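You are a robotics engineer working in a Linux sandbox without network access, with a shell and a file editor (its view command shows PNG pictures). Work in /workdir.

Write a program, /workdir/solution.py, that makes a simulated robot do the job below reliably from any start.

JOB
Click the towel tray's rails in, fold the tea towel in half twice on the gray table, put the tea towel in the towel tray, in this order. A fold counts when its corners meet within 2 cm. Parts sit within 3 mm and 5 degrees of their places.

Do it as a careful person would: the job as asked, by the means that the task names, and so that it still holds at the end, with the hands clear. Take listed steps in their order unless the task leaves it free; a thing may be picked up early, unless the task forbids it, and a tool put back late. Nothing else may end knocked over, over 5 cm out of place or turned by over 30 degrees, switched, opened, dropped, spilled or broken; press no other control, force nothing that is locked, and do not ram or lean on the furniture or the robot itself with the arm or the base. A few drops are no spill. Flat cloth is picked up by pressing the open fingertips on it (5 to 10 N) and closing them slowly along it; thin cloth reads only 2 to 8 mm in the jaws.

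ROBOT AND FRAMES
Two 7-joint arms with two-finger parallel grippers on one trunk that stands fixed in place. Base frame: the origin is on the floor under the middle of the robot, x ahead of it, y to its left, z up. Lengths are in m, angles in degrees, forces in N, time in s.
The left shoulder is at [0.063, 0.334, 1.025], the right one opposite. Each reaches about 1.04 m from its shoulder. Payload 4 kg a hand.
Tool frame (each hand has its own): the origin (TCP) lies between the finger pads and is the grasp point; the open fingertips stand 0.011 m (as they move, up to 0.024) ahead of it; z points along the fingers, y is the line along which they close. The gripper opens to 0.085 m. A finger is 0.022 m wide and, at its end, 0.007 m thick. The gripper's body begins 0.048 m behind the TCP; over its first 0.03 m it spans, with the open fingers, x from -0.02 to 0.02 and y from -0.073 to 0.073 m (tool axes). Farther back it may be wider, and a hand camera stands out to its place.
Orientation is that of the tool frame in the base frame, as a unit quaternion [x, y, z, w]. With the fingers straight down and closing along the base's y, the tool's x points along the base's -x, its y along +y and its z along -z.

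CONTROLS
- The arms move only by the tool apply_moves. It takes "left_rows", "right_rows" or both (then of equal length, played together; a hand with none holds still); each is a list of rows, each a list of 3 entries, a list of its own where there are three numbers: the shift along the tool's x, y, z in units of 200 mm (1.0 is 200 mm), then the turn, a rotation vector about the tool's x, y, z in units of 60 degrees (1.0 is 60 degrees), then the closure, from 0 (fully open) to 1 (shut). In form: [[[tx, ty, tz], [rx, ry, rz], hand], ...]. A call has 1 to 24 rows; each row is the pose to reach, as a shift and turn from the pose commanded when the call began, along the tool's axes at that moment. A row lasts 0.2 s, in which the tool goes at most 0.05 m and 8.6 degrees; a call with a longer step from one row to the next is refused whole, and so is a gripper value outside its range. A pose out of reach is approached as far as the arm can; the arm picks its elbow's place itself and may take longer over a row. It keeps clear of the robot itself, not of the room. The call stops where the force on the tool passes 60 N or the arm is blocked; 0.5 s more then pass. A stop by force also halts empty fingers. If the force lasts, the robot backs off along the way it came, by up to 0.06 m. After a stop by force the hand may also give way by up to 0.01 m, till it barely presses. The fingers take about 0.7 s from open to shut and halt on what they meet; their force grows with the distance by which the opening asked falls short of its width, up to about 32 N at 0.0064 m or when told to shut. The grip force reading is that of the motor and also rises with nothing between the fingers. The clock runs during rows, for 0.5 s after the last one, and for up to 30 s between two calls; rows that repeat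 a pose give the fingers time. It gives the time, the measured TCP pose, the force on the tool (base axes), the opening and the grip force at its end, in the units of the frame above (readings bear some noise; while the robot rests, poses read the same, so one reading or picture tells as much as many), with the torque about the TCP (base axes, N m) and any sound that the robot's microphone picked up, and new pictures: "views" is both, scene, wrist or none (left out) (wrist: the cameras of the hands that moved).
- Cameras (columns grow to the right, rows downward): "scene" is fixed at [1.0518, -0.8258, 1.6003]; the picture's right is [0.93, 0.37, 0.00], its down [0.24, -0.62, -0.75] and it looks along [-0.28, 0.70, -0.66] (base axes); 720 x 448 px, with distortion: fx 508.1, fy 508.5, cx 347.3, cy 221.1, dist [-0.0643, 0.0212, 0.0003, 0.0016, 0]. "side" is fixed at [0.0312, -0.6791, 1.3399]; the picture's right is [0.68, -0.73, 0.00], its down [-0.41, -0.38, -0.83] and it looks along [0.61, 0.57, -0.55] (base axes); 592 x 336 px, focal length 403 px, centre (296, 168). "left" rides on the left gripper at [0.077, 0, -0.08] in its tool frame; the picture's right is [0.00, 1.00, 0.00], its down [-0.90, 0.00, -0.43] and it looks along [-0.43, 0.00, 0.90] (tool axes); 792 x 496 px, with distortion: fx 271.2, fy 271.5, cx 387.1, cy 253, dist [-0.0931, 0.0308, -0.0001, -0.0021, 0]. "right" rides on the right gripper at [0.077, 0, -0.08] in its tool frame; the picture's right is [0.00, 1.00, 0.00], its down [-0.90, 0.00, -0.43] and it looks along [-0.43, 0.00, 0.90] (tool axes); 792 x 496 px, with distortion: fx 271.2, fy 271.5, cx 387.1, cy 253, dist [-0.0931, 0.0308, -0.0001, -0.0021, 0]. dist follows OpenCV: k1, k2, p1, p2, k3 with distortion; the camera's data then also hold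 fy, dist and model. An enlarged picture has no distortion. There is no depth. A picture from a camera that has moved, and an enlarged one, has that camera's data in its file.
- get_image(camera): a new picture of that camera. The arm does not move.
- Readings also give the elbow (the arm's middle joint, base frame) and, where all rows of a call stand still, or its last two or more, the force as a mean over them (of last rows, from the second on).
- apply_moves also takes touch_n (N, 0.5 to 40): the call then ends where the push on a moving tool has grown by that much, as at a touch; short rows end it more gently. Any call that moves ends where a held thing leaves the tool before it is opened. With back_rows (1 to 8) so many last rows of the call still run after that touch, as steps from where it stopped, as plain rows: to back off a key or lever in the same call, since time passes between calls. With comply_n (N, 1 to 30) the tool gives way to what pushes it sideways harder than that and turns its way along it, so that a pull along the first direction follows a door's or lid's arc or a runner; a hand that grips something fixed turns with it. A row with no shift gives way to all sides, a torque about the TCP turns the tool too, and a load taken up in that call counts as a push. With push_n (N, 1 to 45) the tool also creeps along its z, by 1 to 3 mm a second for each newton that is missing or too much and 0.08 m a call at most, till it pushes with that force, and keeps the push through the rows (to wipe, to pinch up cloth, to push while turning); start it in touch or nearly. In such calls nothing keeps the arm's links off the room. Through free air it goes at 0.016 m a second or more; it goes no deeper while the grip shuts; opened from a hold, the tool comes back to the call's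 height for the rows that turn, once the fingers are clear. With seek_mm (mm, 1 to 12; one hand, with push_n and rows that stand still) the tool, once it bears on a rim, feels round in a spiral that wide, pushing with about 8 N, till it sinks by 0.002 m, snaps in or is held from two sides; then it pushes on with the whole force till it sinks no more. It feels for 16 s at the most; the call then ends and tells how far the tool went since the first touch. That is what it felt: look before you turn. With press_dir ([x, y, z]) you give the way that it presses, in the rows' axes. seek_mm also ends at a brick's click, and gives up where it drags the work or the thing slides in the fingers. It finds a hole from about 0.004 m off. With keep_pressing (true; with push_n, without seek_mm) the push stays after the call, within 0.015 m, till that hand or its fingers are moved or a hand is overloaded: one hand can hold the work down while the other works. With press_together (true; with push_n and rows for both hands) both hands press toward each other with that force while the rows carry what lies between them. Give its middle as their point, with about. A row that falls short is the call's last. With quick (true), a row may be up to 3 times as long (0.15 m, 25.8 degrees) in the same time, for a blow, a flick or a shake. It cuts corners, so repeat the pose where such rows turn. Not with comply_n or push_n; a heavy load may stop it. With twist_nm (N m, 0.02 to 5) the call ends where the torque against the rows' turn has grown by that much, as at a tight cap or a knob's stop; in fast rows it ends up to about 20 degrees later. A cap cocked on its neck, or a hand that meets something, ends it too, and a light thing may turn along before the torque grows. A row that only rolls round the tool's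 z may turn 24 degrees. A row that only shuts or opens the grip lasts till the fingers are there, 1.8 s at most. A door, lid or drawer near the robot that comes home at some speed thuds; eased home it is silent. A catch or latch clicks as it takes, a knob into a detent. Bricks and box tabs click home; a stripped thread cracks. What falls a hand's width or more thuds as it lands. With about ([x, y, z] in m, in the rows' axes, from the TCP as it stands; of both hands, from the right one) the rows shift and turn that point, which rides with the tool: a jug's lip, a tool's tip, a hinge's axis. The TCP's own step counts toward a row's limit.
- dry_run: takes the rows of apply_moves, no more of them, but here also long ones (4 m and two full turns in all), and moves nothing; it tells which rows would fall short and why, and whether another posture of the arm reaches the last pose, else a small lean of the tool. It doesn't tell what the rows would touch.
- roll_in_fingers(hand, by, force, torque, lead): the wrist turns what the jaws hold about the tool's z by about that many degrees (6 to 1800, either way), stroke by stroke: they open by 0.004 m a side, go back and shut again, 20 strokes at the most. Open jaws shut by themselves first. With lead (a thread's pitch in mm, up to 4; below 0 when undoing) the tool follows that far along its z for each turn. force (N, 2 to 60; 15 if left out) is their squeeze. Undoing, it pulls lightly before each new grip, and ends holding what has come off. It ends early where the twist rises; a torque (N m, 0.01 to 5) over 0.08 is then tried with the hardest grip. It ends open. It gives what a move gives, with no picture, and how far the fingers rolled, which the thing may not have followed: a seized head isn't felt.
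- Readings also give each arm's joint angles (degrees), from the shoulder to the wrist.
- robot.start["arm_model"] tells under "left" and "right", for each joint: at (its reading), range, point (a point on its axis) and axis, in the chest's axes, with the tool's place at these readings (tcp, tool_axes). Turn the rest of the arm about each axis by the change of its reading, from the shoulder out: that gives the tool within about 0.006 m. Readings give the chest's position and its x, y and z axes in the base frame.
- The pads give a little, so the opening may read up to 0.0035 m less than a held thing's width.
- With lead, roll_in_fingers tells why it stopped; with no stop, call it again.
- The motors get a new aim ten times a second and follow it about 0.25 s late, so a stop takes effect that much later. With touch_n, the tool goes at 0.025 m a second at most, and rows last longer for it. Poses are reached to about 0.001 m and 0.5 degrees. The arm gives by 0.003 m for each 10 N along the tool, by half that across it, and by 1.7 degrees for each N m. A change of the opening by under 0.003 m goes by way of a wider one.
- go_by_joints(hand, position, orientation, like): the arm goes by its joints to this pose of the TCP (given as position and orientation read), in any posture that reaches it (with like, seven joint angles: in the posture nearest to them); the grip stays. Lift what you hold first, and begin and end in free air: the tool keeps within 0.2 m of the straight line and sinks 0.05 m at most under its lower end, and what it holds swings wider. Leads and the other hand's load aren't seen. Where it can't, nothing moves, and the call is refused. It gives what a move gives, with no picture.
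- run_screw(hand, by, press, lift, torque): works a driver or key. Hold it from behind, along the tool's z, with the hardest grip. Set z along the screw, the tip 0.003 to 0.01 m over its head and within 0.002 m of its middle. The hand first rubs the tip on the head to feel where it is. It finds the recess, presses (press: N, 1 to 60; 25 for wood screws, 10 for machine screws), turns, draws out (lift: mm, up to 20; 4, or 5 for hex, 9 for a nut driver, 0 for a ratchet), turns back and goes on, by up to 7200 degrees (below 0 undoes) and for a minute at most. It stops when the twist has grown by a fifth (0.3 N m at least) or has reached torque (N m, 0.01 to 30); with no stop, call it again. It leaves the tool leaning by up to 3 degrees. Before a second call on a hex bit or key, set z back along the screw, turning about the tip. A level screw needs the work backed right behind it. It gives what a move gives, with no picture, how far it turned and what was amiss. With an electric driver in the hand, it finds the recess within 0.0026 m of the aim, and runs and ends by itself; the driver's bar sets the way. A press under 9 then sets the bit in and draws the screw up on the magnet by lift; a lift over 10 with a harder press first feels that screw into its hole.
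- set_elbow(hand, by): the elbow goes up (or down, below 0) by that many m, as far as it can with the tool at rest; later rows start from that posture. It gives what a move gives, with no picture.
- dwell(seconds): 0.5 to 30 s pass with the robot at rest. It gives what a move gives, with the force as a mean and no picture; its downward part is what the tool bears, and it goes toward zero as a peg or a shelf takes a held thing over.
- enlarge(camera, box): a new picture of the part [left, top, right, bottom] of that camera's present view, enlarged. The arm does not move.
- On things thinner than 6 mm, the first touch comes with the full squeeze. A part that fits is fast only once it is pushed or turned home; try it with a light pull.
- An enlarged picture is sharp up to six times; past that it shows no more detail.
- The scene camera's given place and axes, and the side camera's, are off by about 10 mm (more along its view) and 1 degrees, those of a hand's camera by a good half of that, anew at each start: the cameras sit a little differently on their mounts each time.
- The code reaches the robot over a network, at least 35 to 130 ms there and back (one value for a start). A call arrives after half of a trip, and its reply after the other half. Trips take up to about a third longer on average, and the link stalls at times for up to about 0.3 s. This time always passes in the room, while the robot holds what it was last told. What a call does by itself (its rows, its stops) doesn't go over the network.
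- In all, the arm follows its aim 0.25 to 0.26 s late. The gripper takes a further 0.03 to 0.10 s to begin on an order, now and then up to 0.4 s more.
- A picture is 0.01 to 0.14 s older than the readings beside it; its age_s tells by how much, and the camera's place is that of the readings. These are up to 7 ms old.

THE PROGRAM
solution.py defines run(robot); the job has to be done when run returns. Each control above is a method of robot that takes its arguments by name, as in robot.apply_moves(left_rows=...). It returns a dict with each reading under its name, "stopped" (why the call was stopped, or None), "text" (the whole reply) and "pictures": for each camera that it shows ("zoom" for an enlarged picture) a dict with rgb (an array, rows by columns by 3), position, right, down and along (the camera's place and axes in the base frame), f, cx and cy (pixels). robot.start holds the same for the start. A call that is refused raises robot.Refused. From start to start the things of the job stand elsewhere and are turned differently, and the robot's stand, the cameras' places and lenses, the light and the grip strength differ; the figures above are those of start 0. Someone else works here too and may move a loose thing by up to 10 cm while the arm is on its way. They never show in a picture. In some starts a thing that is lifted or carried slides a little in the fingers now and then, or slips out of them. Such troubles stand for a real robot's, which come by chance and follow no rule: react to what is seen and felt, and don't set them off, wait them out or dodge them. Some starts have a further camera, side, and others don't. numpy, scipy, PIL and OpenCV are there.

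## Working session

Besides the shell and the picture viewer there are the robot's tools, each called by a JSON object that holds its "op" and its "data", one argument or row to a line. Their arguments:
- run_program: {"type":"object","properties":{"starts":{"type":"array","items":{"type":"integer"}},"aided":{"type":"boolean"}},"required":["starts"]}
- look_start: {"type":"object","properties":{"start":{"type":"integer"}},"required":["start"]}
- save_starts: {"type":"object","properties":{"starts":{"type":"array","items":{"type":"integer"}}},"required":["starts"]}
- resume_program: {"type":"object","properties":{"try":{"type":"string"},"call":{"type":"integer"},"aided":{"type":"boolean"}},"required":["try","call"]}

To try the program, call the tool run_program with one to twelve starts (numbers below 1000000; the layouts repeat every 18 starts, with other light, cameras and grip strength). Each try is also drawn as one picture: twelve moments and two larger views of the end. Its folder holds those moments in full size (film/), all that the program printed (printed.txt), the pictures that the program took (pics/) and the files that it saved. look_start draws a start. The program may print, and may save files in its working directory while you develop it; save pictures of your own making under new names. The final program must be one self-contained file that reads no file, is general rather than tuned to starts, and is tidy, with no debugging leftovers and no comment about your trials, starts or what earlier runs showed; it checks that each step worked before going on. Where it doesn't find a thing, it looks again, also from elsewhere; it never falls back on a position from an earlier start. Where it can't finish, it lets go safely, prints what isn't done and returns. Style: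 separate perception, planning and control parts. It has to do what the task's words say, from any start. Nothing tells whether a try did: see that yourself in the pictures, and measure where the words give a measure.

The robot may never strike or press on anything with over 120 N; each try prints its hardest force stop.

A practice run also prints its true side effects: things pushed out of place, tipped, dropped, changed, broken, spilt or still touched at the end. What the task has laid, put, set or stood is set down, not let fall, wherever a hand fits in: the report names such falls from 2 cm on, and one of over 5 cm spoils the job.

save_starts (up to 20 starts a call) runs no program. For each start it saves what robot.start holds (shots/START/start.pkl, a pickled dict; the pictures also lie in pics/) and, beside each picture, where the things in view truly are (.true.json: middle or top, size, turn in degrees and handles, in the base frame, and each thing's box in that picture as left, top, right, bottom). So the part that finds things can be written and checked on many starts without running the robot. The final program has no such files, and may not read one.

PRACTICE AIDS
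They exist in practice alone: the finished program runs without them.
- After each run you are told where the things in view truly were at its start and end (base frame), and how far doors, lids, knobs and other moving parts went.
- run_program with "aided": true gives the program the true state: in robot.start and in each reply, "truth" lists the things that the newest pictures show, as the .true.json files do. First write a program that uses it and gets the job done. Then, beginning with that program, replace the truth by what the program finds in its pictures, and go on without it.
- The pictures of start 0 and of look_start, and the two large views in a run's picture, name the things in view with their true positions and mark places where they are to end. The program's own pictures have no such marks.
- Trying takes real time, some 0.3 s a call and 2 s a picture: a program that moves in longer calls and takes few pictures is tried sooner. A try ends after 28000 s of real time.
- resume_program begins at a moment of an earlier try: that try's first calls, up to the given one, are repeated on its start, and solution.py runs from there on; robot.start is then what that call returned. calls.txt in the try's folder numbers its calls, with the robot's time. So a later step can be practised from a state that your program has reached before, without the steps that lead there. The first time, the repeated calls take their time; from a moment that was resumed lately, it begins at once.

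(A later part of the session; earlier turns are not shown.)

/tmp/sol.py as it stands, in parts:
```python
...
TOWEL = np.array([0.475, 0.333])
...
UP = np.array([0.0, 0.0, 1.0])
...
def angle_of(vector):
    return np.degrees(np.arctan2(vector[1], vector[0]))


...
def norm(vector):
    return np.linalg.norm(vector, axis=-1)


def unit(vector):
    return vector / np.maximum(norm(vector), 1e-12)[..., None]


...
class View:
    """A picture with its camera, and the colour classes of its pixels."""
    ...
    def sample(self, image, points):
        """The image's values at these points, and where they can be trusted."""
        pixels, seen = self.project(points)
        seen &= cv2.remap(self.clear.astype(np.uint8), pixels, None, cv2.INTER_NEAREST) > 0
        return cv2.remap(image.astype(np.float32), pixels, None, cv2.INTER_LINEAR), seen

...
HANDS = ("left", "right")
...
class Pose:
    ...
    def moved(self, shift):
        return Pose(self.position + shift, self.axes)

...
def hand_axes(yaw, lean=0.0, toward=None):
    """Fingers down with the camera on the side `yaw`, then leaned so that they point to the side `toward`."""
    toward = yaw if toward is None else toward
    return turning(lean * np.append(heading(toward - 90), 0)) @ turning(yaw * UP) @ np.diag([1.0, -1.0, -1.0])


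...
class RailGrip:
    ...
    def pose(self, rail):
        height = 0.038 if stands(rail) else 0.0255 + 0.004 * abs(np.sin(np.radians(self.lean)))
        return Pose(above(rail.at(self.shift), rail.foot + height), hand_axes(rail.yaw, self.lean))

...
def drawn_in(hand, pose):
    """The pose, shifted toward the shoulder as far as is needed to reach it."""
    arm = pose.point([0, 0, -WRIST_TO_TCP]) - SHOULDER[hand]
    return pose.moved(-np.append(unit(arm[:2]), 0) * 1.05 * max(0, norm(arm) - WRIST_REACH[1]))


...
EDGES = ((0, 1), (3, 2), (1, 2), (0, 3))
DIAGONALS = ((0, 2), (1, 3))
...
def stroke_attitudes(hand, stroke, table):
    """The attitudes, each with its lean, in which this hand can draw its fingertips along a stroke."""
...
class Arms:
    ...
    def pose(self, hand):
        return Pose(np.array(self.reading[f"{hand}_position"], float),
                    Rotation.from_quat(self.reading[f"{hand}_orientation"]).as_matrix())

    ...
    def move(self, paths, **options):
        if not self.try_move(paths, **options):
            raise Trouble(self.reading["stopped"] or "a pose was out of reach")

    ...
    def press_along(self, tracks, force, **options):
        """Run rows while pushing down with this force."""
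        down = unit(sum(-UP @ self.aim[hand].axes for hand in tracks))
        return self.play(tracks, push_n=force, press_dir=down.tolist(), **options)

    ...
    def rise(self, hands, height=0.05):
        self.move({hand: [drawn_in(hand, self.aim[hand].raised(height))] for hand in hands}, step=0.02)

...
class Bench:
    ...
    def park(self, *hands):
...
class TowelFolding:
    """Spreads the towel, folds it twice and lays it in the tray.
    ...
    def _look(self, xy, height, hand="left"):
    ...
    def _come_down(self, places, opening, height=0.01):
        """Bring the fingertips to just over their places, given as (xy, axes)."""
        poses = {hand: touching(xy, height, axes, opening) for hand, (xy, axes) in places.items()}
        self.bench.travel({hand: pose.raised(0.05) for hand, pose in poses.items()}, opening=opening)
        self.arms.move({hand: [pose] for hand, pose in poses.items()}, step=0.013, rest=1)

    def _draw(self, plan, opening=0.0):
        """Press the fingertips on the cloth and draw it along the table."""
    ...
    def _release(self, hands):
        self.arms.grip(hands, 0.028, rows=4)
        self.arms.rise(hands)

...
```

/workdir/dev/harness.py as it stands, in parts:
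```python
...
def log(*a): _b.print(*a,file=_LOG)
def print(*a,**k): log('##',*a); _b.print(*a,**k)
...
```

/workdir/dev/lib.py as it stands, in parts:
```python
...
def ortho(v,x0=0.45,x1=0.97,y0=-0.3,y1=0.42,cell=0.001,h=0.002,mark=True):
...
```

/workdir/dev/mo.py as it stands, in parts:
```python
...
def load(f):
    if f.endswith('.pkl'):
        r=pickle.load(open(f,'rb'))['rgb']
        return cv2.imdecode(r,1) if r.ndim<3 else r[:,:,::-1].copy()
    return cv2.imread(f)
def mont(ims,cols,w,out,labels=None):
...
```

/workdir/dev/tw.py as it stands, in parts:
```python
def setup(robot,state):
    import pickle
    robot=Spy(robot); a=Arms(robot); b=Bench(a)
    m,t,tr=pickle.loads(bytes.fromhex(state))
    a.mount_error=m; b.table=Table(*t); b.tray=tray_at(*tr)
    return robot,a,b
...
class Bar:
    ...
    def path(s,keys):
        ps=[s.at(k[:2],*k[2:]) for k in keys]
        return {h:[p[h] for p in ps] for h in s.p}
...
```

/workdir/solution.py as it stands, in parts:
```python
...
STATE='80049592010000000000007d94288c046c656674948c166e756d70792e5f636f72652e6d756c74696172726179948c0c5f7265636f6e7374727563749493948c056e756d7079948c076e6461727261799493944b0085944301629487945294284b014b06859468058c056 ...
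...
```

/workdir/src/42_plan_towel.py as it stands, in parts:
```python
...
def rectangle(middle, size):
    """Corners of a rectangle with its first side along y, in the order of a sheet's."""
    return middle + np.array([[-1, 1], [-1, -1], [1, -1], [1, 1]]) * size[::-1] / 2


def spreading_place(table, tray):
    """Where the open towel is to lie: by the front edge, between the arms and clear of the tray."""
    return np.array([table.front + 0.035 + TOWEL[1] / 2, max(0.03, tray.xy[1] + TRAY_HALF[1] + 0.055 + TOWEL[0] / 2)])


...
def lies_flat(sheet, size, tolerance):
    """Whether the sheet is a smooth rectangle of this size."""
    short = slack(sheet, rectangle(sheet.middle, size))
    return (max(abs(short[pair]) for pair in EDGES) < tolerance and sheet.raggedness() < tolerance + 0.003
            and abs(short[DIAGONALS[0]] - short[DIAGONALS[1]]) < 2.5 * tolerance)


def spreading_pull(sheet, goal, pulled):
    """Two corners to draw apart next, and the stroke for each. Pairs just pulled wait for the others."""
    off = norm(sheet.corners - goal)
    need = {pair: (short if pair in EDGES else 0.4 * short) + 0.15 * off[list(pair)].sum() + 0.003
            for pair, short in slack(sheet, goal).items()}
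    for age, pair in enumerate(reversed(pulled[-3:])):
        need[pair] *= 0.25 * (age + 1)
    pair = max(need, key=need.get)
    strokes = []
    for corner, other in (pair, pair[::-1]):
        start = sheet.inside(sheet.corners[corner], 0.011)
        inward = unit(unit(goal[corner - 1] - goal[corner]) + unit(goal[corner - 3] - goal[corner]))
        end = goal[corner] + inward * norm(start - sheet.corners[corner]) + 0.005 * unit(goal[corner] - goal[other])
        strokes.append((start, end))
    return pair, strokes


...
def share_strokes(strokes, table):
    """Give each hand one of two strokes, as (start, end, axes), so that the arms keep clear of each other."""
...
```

View /workdir/v/m.png

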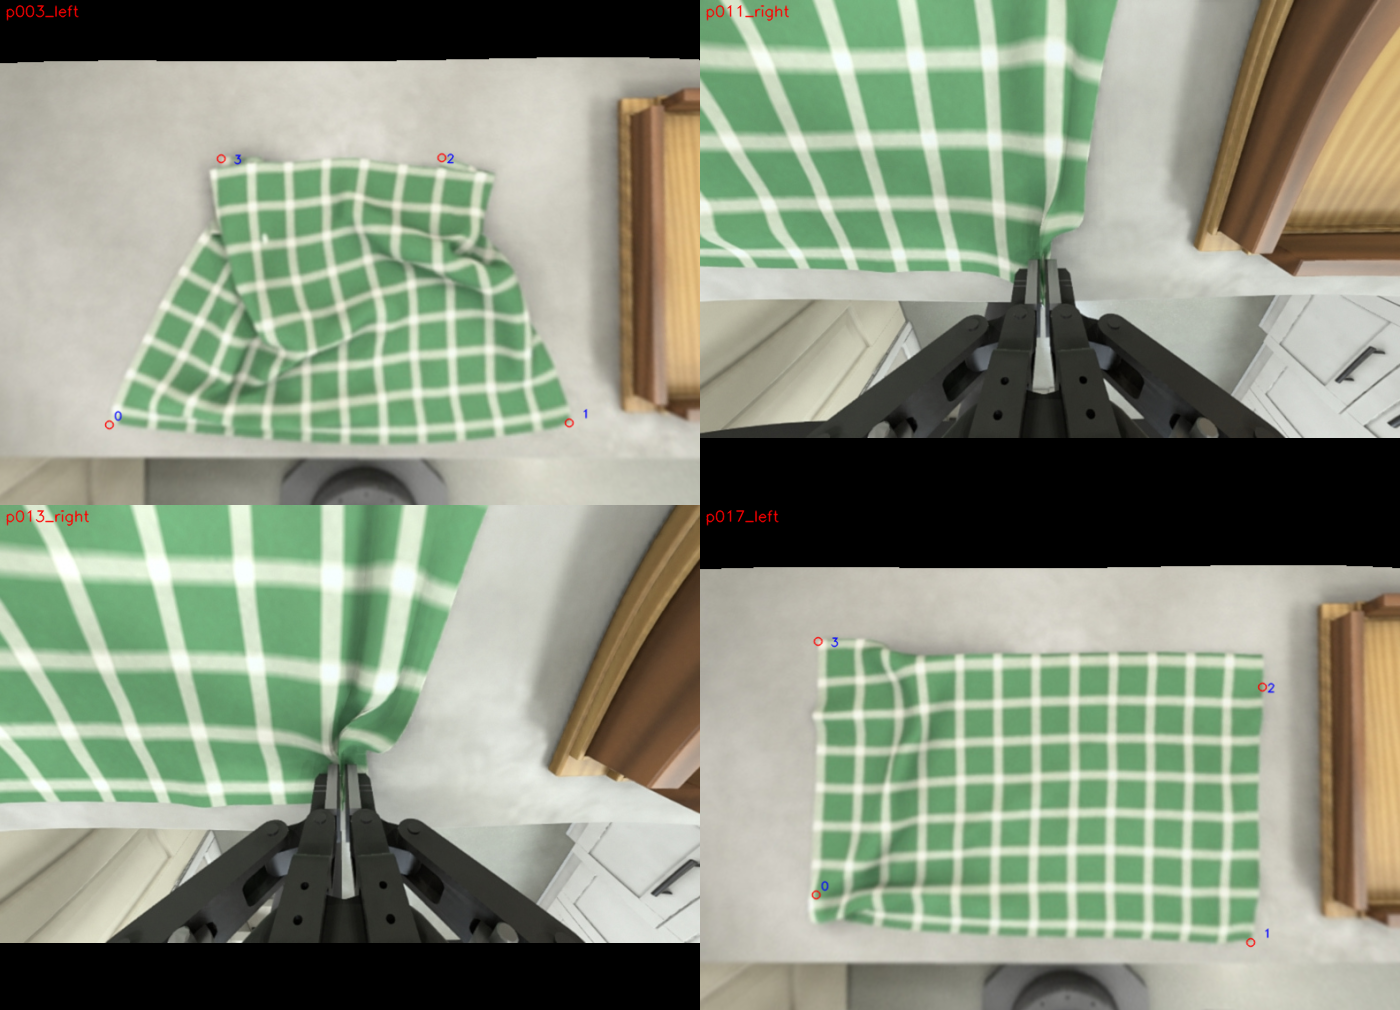

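```bash
cd /workdir && cat > /tmp/t.py <<'E'
import sys; sys.path.insert(0,'/workdir/dev')
from lib import *
import json
ims=[];lab=[]
for s in range(18):
    st=pickle.load(open(f'shots/{s}/start.pkl','rb'))
    tr=json.load(open(glob.glob(f'shots/{s}/pics/*scene*.true.json')[0]))
    tr=tr if isinstance(tr,list) else tr.get('things',tr)
    t=[x for x in tr if x['name']=='tea towel'][0]; c=np.array(t['centre']); oc=np.array(t['own_corners'])[:,:2]
    best=None
    for cam,p in st['pictures'].items():
        v=View(p,0.085 if cam in HANDS else None); p['truth']=tr; v.p=p
        ok=v.sample(v.value,np.array([t['own_corners']]))[1].all()
        d=v.origin-c; q=ok*(d[2]/norm(d))**3*v.matrix[0,0]/norm(d)
        if best is None or q>best[0]: best=(q,v,cam)
    ims.append(ortho(best[1],c[0]-.18,c[0]+.18,c[1]-.2,c[1]+.2)); lab.append(f'{s} {best[2]}')
    print(s,c[:2],'yaw',round(angle_of(oc[0]-oc[1]+oc[3]-oc[2])),np.array([norm(oc[i]-oc[j]) for i,j in EDGES+DIAGONALS]),t['lies_open'])
mo.mont(ims,6,330,'v/m.png',lab)
E
python /tmp/t.py
```

```text
0 [0.777 0.104] yaw 98 [0.156 0.21  0.196 0.189 0.28  0.248] 0.23
1 [0.777 0.004] yaw 98 [0.156 0.21  0.196 0.189 0.28  0.248] 0.23
2 [0.777 0.004] yaw 98 [0.156 0.21  0.196 0.189 0.28  0.248] 0.23
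3 [0.777 0.004] yaw 98 [0.156 0.21  0.196 0.189 0.28  0.248] 0.23
4 [0.777 0.104] yaw 98 [0.156 0.21  0.196 0.189 0.28  0.248] 0.23
5 [0.777 0.104] yaw 98 [0.156 0.21  0.196 0.189 0.28  0.248] 0.23
6 [0.745 0.076] yaw 103 [0.15  0.247 0.207 0.173 0.298 0.24 ] 0.24
7 [0.745 0.052] yaw 102 [0.163 0.23  0.198 0.171 0.283 0.252] 0.25
8 [0.777 0.004] yaw 98 [0.156 0.21  0.196 0.189 0.28  0.248] 0.23
9 [0.777 0.004] yaw 98 [0.156 0.21  0.196 0.189 0.28  0.248] 0.23
10 [0.777 0.104] yaw 98 [0.156 0.21  0.196 0.189 0.28  0.248] 0.23
11 [0.777 0.004] yaw 98 [0.156 0.21  0.196 0.189 0.28  0.248] 0.23
12 [0.777 0.054] yaw 98 [0.156 0.21  0.196 0.189 0.28  0.248] 0.23
13 [0.777 0.104] yaw 98 [0.156 0.21  0.196 0.189 0.28  0.248] 0.23
14 [0.777 0.104] yaw 98 [0.156 0.21  0.196 0.189 0.28  0.248] 0.23
15 [0.797 0.05 ] yaw 106 [0.168 0.234 0.186 0.159 0.285 0.238] 0.24
16 [0.777 0.104] yaw 98 [0.156 0.21  0.196 0.189 0.28  0.248] 0.23
17 [0.777 0.104] yaw 98 [0.156 0.21  0.196 0.189 0.28  0.248] 0.23
```

View /workdir/v/m.png

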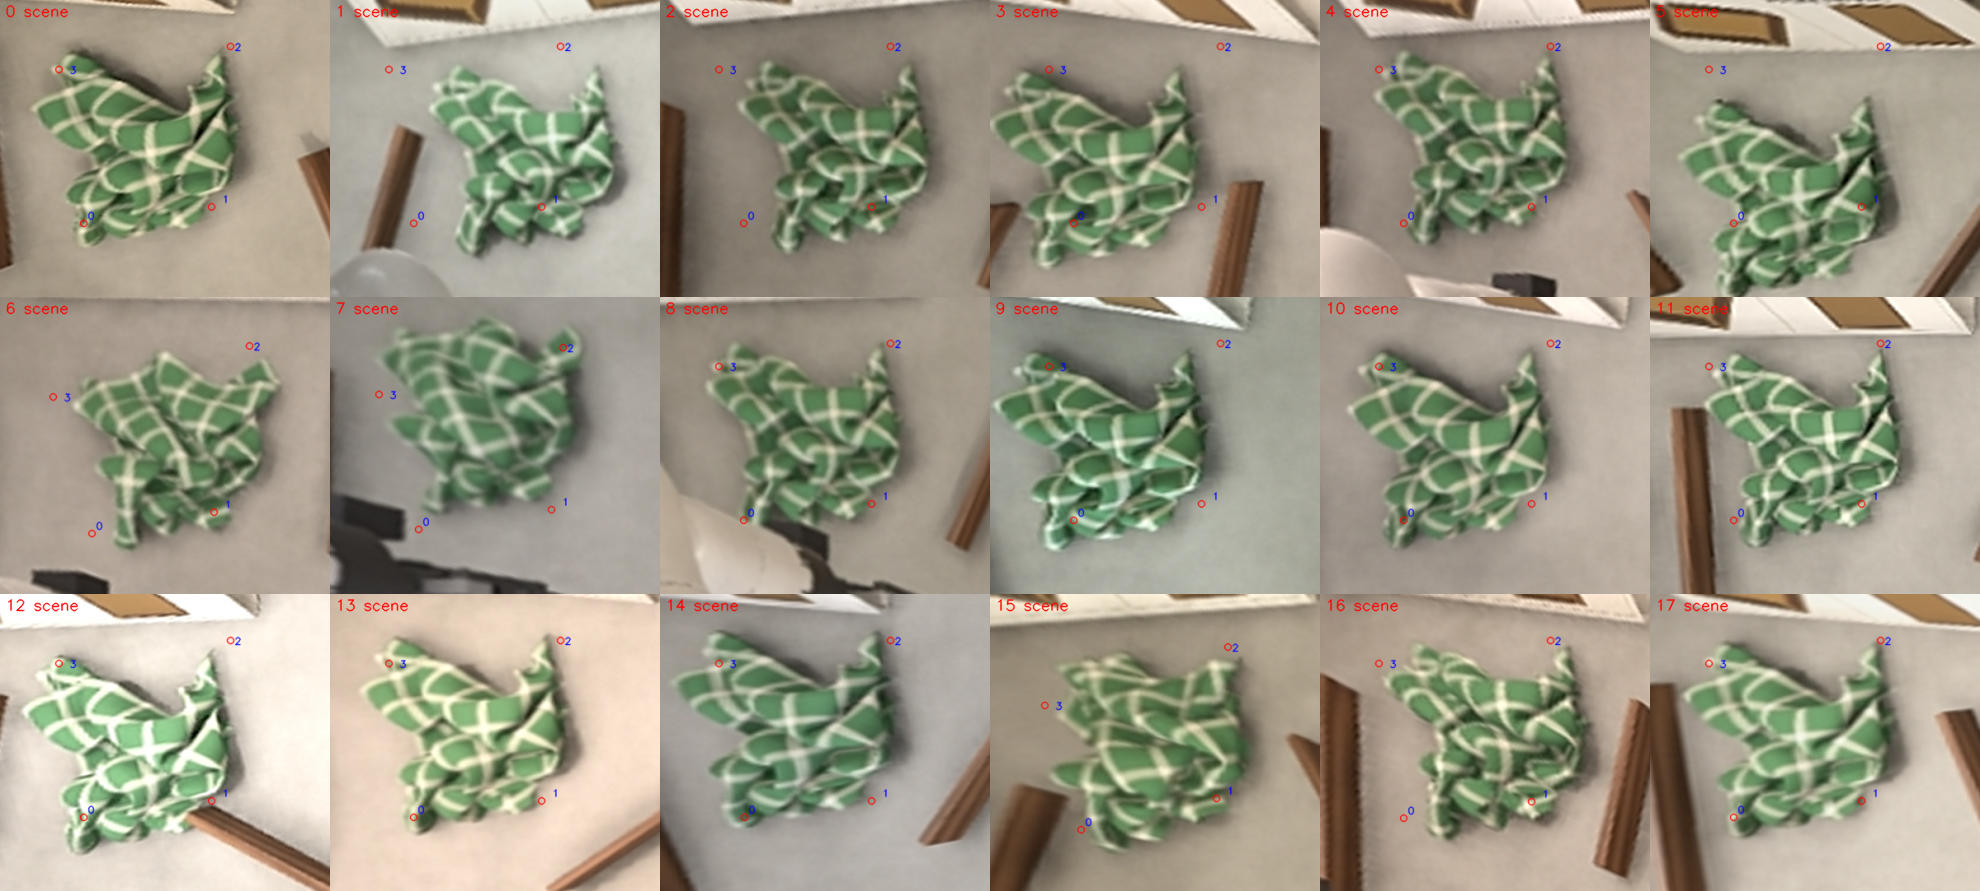

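```bash
cd /workdir && cat >> dev/tw.py <<'E'
def pinch1(t,h,xy,ax,op=0.045):
    a=t.arms
    t._come_down({h:(xy,ax)},op)
    a.press_along({h:[(a.aim[h],w) for w in [op]*5+list(np.linspace(op,0,10))+[0,0]]},6)
def pulls(t,n,pulled=None):
    b=t.bench; place = spreading_place(b.table, b.tray); goal=rectangle(place, TOWEL); pulled=pulled or []
    for i in range(n+1):
        sheet = t._look(place + [0.01, 0], 0.43)
        if i==n or lies_flat(sheet, TOWEL, 0.008) and norm(sheet.corners - goal).max() < 0.025: return sheet
        pair, strokes = spreading_pull(sheet, goal, pulled); pulled.append(pair); log('pull',pair)
        t._draw(share_strokes(strokes, b.table))
E
sed -i 's/sheet.inside(sheet.corners\[corner\], 0.011)/sheet.inside(sheet.corners[corner], 0.014)/' src/42_plan_towel.py
./mkt 010_start6 <<'E'
def run(robot):
    robot,a,b=setup(robot,STATE); t=TowelFolding(b)
    P=np.array([0.71,0.075])
    s=t._look(P,0.43)
    c=s.corners; u=unit(np.array([-0.6,1.0])); q=c[2]+0.105*u
    ax=hand_axes(angle_of(u)-90,14)
    b.park('left')
    pinch1(t,'right',q,ax)
    p=a.pose('right'); U=np.append(u,0)
    a.move({'right':[drawn_in('right',p.moved(d*U+h*UP)) for d,h in ((0,0.1),(0.04,0.1),(0.14,0.01))]},step=0.015)
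    t._release(['right'])
    pulls(t,2)
E
```

```text
(no output)
```

{"op": "resume_program", "data": {
  "try": "025_start6",
  "call": 288,
  "aided": true
}}

```text
start 6: the program crashed; ended at 571 s after 5 calls; force stops 0; side effects: none; picture: runs/029_start6/film.png
truly, at the start (base frame, m): long rail middle [0.741, 0.465, 0.757], turned -94.0 degrees; long rail middle [0.693, 0.347, 0.757], turned -94.0 degrees; short rail middle [0.657, 0.509, 0.757], turned -177.0 degrees; short rail middle [0.714, -0.13, 0.757], turned 175.0 degrees; tea towel middle [0.745, 0.076, 0.759], its own corners [[0.638, 0.166, 0.741], [0.664, 0.018, 0.741], [0.866, -0.026, 0.741], [0.804, 0.213, 0.741]], 24% lying open; gray table top [0.845, 0.025, 0.74], turned -90.0 degrees; towel tray top [0.71, -0.35, 0.749], turned -90.0 degrees; door lever middle [0.339, 0.622, 1.021], turned to -0.0 degrees (shut 0.0, open 40.0)
truly, at the end (base frame, m): long rail middle [0.707, -0.226, 0.766], turned 91.0 degrees; long rail middle [0.71, -0.476, 0.766], turned 91.0 degrees; short rail middle [0.858, -0.349, 0.766], turned -89.0 degrees; short rail middle [0.558, -0.354, 0.766], turned 91.0 degrees; tea towel middle [0.701, 0.075, 0.742], its own corners [[0.537, 0.309, 0.741], [0.534, -0.166, 0.741], [0.846, -0.069, 0.741], [0.872, 0.311, 0.741]], 94% lying open; gray table top [0.845, 0.025, 0.74], turned -90.0 degrees; towel tray top [0.708, -0.351, 0.749], turned -89.0 degrees; towel tray leaflet middle [1.032, 0.064, 0.873], turned -91.0 degrees; towel tray middle [0.708, -0.351, 0.747], turned -89.0 degrees; door lever middle [0.339, 0.622, 1.021], turned to -0.0 degrees (shut 0.0, open 40.0)
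truly, parts that move: door lever turns from 0 (shut) to 40 (open) degrees: -0 at the start, -0 to -0 on the way, -0 at the end
Traceback (most recent call last):
  File "solution.py", line 1552, in run
    pinch1(t,'right',q,ax)
    ~~~~~~^^^^^^^^^^^^^^^^
  File "solution.py", line 1535, in pinch1
    t._come_down({h:(xy,ax)},op)
    ~~~~~~~~~~~~^^^^^^^^^^^^^^^^
  File "solution.py", line 1297, in _come_down
    self.bench.travel({hand: pose.raised(0.05) for hand, pose in poses.items()}, opening=opening)
    ~~~~~~~~~~~~~~~~~^^^^^^^^^^^^^^^^^^^^^^^^^^^^^^^^^^^^^^^^^^^^^^^^^^^^^^^^^^^^^^^^^^^^^^^^^^^^
  File "solution.py", line 968, in travel
    self.arms.move(paths, step=0.045, opening=opening, rest=rest)
    ~~~~~~~~~~~~~~^^^^^^^^^^^^^^^^^^^^^^^^^^^^^^^^^^^^^^^^^^^^^^^
  File "solution.py", line 905, in move
    raise Trouble(self.reading["stopped"] or "a pose was out of reach")
<run_path>.Trouble: a pose was out of reach
```

```bash
cd /workdir && ./show 029_start6 4 500 && ./lg 029_start6 "towel\|sheet\|pull\|push" 200 | head -24
```

```text
2 get_image left towel [[0.537,0.309,0.741],[0.534,-0.166,0.741],[0.846,-0.069,0.741],[0.872,0.311,0.741]] open 0.94 top 0.761 
sheet [[0.537,0.305],[0.532,-0.168],[0.867,-0.118],[0.872,0.312]] [0.473 0.43  0.339 0.335 0.536 0.588] rag 0.009
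```

View /workdir/v/m.png

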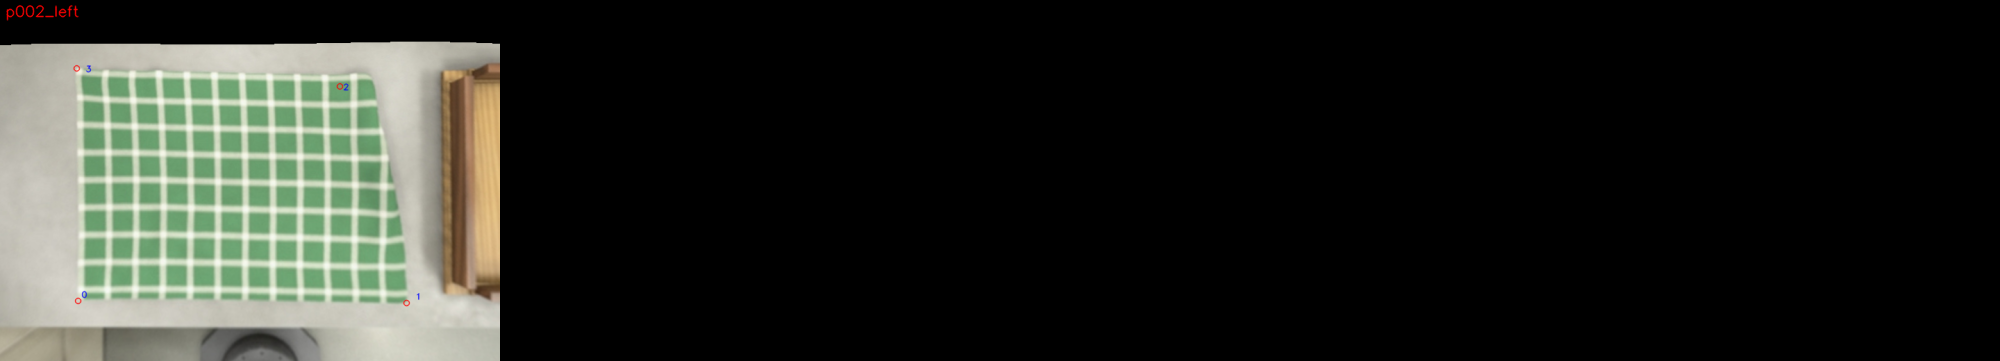

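```bash
cd /workdir && ./mkt 010_start6 <<'E'
def run(robot):
    robot,a,b=setup(robot,STATE); t=TowelFolding(b)
    P=np.array([0.71,0.075])
    s=t._look(P,0.43)
    c=s.corners; u=unit(np.array([-0.6,1.0])); q=c[2]+0.105*u
    ax=next(stroke_attitudes('right',(q,q+0.14*u),b.table))[1]
    b.park('left')
    pinch1(t,'right',q,ax)
    p=a.pose('right'); U=np.append(u,0)
    a.move({'right':[drawn_in('right',p.moved(d*U+h*UP)) for d,h in ((0,0.1),(0.04,0.1),(0.14,0.01))]},step=0.015)
    t._release(['right'])
    pulls(t,2)
E
```

```text
(no output)
```

{"op": "resume_program", "data": {
  "try": "025_start6",
  "call": 288,
  "aided": true
}}

```text
start 6: the program ran to its end; ended at 629 s after 24 calls; force stops 0; side effects: none; picture: runs/030_start6/film.png
truly, at the start (base frame, m): long rail middle [0.741, 0.465, 0.757], turned -94.0 degrees; long rail middle [0.693, 0.347, 0.757], turned -94.0 degrees; short rail middle [0.657, 0.509, 0.757], turned -177.0 degrees; short rail middle [0.714, -0.13, 0.757], turned 175.0 degrees; tea towel middle [0.745, 0.076, 0.759], its own corners [[0.638, 0.166, 0.741], [0.664, 0.018, 0.741], [0.866, -0.026, 0.741], [0.804, 0.213, 0.741]], 24% lying open; gray table top [0.845, 0.025, 0.74], turned -90.0 degrees; towel tray top [0.71, -0.35, 0.749], turned -90.0 degrees; door lever middle [0.339, 0.622, 1.021], turned to -0.0 degrees (shut 0.0, open 40.0)
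truly, at the end (base frame, m): long rail middle [0.707, -0.226, 0.766], turned 91.0 degrees; long rail middle [0.71, -0.476, 0.766], turned 91.0 degrees; short rail middle [0.858, -0.349, 0.766], turned -89.0 degrees; short rail middle [0.558, -0.354, 0.766], turned 91.0 degrees; tea towel middle [0.721, 0.07, 0.742], its own corners [[0.539, 0.296, 0.741], [0.574, -0.157, 0.741], [0.893, -0.137, 0.742], [0.872, 0.301, 0.741]], 91% lying open; gray table top [0.845, 0.025, 0.74], turned -90.0 degrees; towel tray top [0.708, -0.351, 0.749], turned -89.0 degrees; towel tray middle [0.708, -0.351, 0.747], turned -89.0 degrees
truly, parts that move: door lever turns from 0 (shut) to 40 (open) degrees: -0 at the start, -0 to -0 on the way, -0 at the end
```

```bash
cd /workdir && ./show 030_start6 4 500 && ./lg 030_start6 "towel\|sheet\|pull\|push" 200 | head -24
```

```text
2 get_image left towel [[0.537,0.309,0.741],[0.534,-0.166,0.741],[0.846,-0.069,0.741],[0.872,0.311,0.741]] open 0.94 top 0.761 
sheet [[0.537,0.305],[0.532,-0.168],[0.867,-0.118],[0.872,0.312]] [0.473 0.43  0.339 0.335 0.536 0.588] rag 0.009
7 t=578/27 {'push_n': 6} R [0.8161,-0.0259,0.7666] F[-0.6,0.8,5.6] g0.0022 
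12 get_image left towel [[0.561,0.293,0.741],[0.622,-0.171,0.741],[0.798,0.034,0.744],[0.896,0.26,0.741]] open 0.69 top 0.784 
sheet [[0.561,0.292],[0.62,-0.178],[0.866,0.064],[0.897,0.262]] [0.473 0.2   0.345 0.337 0.381 0.52 ] rag 0.032
pull (3,2)
15 t=605/82 {'push_n': 5} L [0.8432,0.3024,0.7666] F[0.1,-1.3,4.5] g0.0 | R [0.8453,-0.1564,0.7654] F[-1.2,0.9,5.5] g0.0 
18 get_image left towel [[0.537,0.289,0.741],[0.623,-0.17,0.741],[0.807,0.045,0.741],[0.869,0.315,0.741]] open 0.74 top 0.782 
sheet [[0.537,0.285],[0.619,-0.177],[0.84,0.016],[0.868,0.315]] [0.469 0.3   0.294 0.333 0.405 0.552] rag 0.028
pull (0,2)
21 t=623/110 {'push_n': 5} L [0.5416,0.3028,0.7676] F[1.0,-1.0,4.6] g0.0002 | R [0.8531,-0.152,0.7681] F[-1.3,1.3,4.4] g0.0 
24 get_image left towel [[0.539,0.296,0.741],[0.574,-0.157,0.741],[0.893,-0.137,0.742],[0.872,0.301,0.741]] open 0.91 top 0.757 
sheet [[0.536,0.294],[0.571,-0.159],[0.9,-0.156],[0.873,0.301]] [0.455 0.458 0.329 0.337 0.579 0.551] rag 0.015
```

View /workdir/v/m.png

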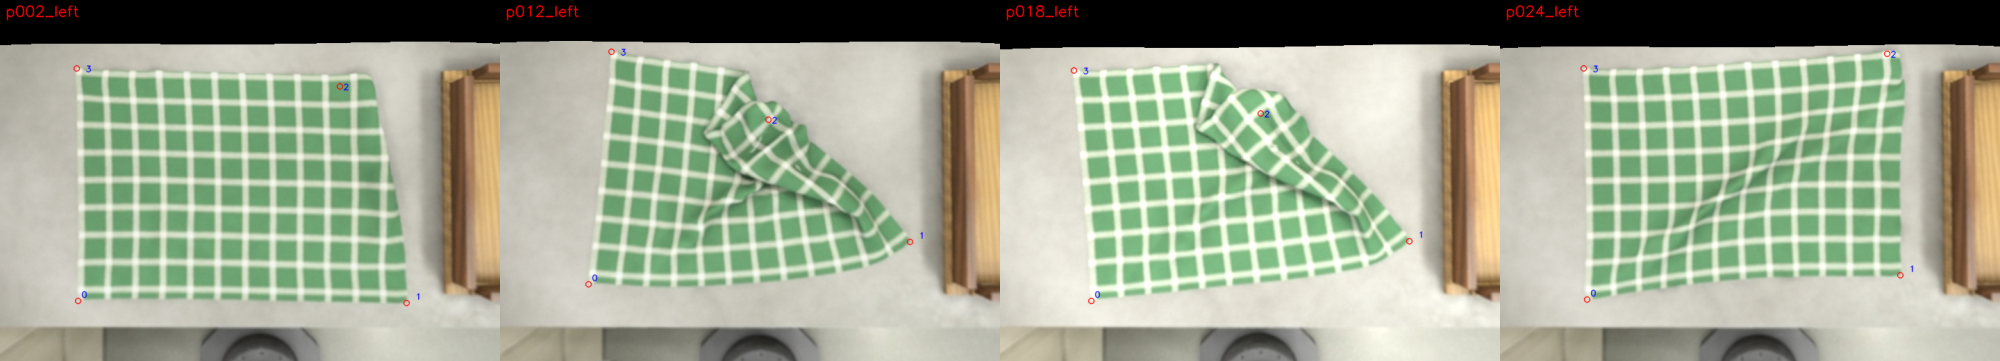

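```bash
cd /workdir && ./mkt 010_start6 <<'E'
def run(robot):
    robot,a,b=setup(robot,STATE); t=TowelFolding(b)
    P=np.array([0.71,0.075])
    s=t._look(P,0.43)
    c=s.corners
    st=[(c[3]+[-0.05,-0.06],c[3]+[-0.09,0.13]),(c[2]+[-0.09,0.11],c[2]+[-0.13,0.30])]
    plan=share_strokes(st,b.table)
    t._come_down({h:(p[0],p[2]) for h,p in plan.items()},0.0)
    a.press_along({h:[(a.aim[h].moved(k*np.append(p[1]-p[0],0)),0.0) for k in [0]*6+list(np.linspace(0,1,6))] for h,p in plan.items()},6)
    a.rise(HANDS)
    s=t._look(P+[0,0.1],0.43)
    pulls(t,2)
E
```

```text
(no output)
```

{"op": "resume_program", "data": {
  "try": "025_start6",
  "call": 288,
  "aided": true
}}

```text
start 6: the program ran to its end; ended at 612 s after 23 calls; force stops 0; side effects: none; picture: runs/031_start6/film.png
truly, at the start (base frame, m): long rail middle [0.741, 0.465, 0.757], turned -94.0 degrees; long rail middle [0.693, 0.347, 0.757], turned -94.0 degrees; short rail middle [0.657, 0.509, 0.757], turned -177.0 degrees; short rail middle [0.714, -0.13, 0.757], turned 175.0 degrees; tea towel middle [0.745, 0.076, 0.759], its own corners [[0.638, 0.166, 0.741], [0.664, 0.018, 0.741], [0.866, -0.026, 0.741], [0.804, 0.213, 0.741]], 24% lying open; gray table top [0.845, 0.025, 0.74], turned -90.0 degrees; towel tray top [0.71, -0.35, 0.749], turned -90.0 degrees; door lever middle [0.339, 0.622, 1.021], turned to -0.0 degrees (shut 0.0, open 40.0)
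truly, at the end (base frame, m): long rail middle [0.707, -0.226, 0.766], turned 91.0 degrees; long rail middle [0.71, -0.476, 0.766], turned 91.0 degrees; short rail middle [0.858, -0.349, 0.766], turned -89.0 degrees; short rail middle [0.558, -0.354, 0.766], turned 91.0 degrees; tea towel middle [0.699, 0.082, 0.741], its own corners [[0.531, 0.319, 0.741], [0.533, -0.159, 0.741], [0.866, -0.152, 0.741], [0.869, 0.32, 0.741]], 100% lying open; gray table top [0.845, 0.025, 0.74], turned -90.0 degrees; towel tray top [0.708, -0.351, 0.749], turned -89.0 degrees; towel tray middle [0.708, -0.351, 0.747], turned -89.0 degrees
truly, parts that move: door lever turns from 0 (shut) to 40 (open) degrees: -0 at the start, -0 to -0 on the way, -0 at the end
```

```bash
cd /workdir && R=$(ls runs | tail -1) && ./show $R 3 600 && ./lg $R "towel\|sheet\|pull\|push" 200 | head -24
```

```text
2 get_image left towel [[0.537,0.309,0.741],[0.534,-0.166,0.741],[0.846,-0.069,0.741],[0.872,0.311,0.741]] open 0.94 top 0.761 
sheet [[0.537,0.305],[0.532,-0.169],[0.867,-0.118],[0.872,0.312]] [0.474 0.43  0.339 0.335 0.536 0.589] rag 0.009
5 t=570/16 {'push_n': 6} L [0.78,0.4412,0.7673] F[0.3,-0.9,5.4] g0.0001 | R [0.7343,0.181,0.7661] F[-2.2,-1.9,6.9] g0.0002 
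9 get_image left towel [[0.492,0.467,0.741],[0.548,-0.004,0.741],[0.849,0.041,0.741],[0.828,0.5,0.741]] open 0.93 top 0.758 
sheet [[0.496,0.465],[0.546,-0.008],[0.85,0.039],[0.831,0.501]] [0.476 0.462 0.308 0.336 0.554 0.583] rag 0.017
sheet [[0.492,0.465],[0.546,-0.009],[0.85,0.039],[0.829,0.5]] [0.477 0.462 0.308 0.339 0.556 0.583] rag 0.016
pull (1,2)
14 t=594/52 {'push_n': 5} L [0.5375,-0.1422,0.7673] F[0.1,0.3,4.8] g0.0 | R [0.8507,-0.1472,0.7674] F[-0.1,1.0,3.8] g0.0 
17 get_image left towel [[0.539,0.32,0.741],[0.532,-0.156,0.741],[0.867,-0.155,0.741],[0.875,0.318,0.741]] open 1.0 top 0.745 
sheet [[0.539,0.315],[0.528,-0.158],[0.869,-0.159],[0.875,0.317]] [0.473 0.476 0.341 0.336 0.578 0.588] rag 0.008
pull (0,1)
20 t=607/69 {'push_n': 5} L [0.5478,0.3049,0.766] F[1.2,-3.5,5.7] g0.0 | R [0.5485,-0.1483,0.766] F[0.0,2.8,4.4] g0.0 
23 get_image left towel [[0.531,0.319,0.741],[0.533,-0.159,0.741],[0.866,-0.152,0.741],[0.869,0.32,0.741]] open 1.0 top 0.746 
sheet [[0.531,0.313],[0.531,-0.162],[0.867,-0.155],[0.868,0.319]] [0.475 0.474 0.336 0.337 0.576 0.588] rag 0.005
```

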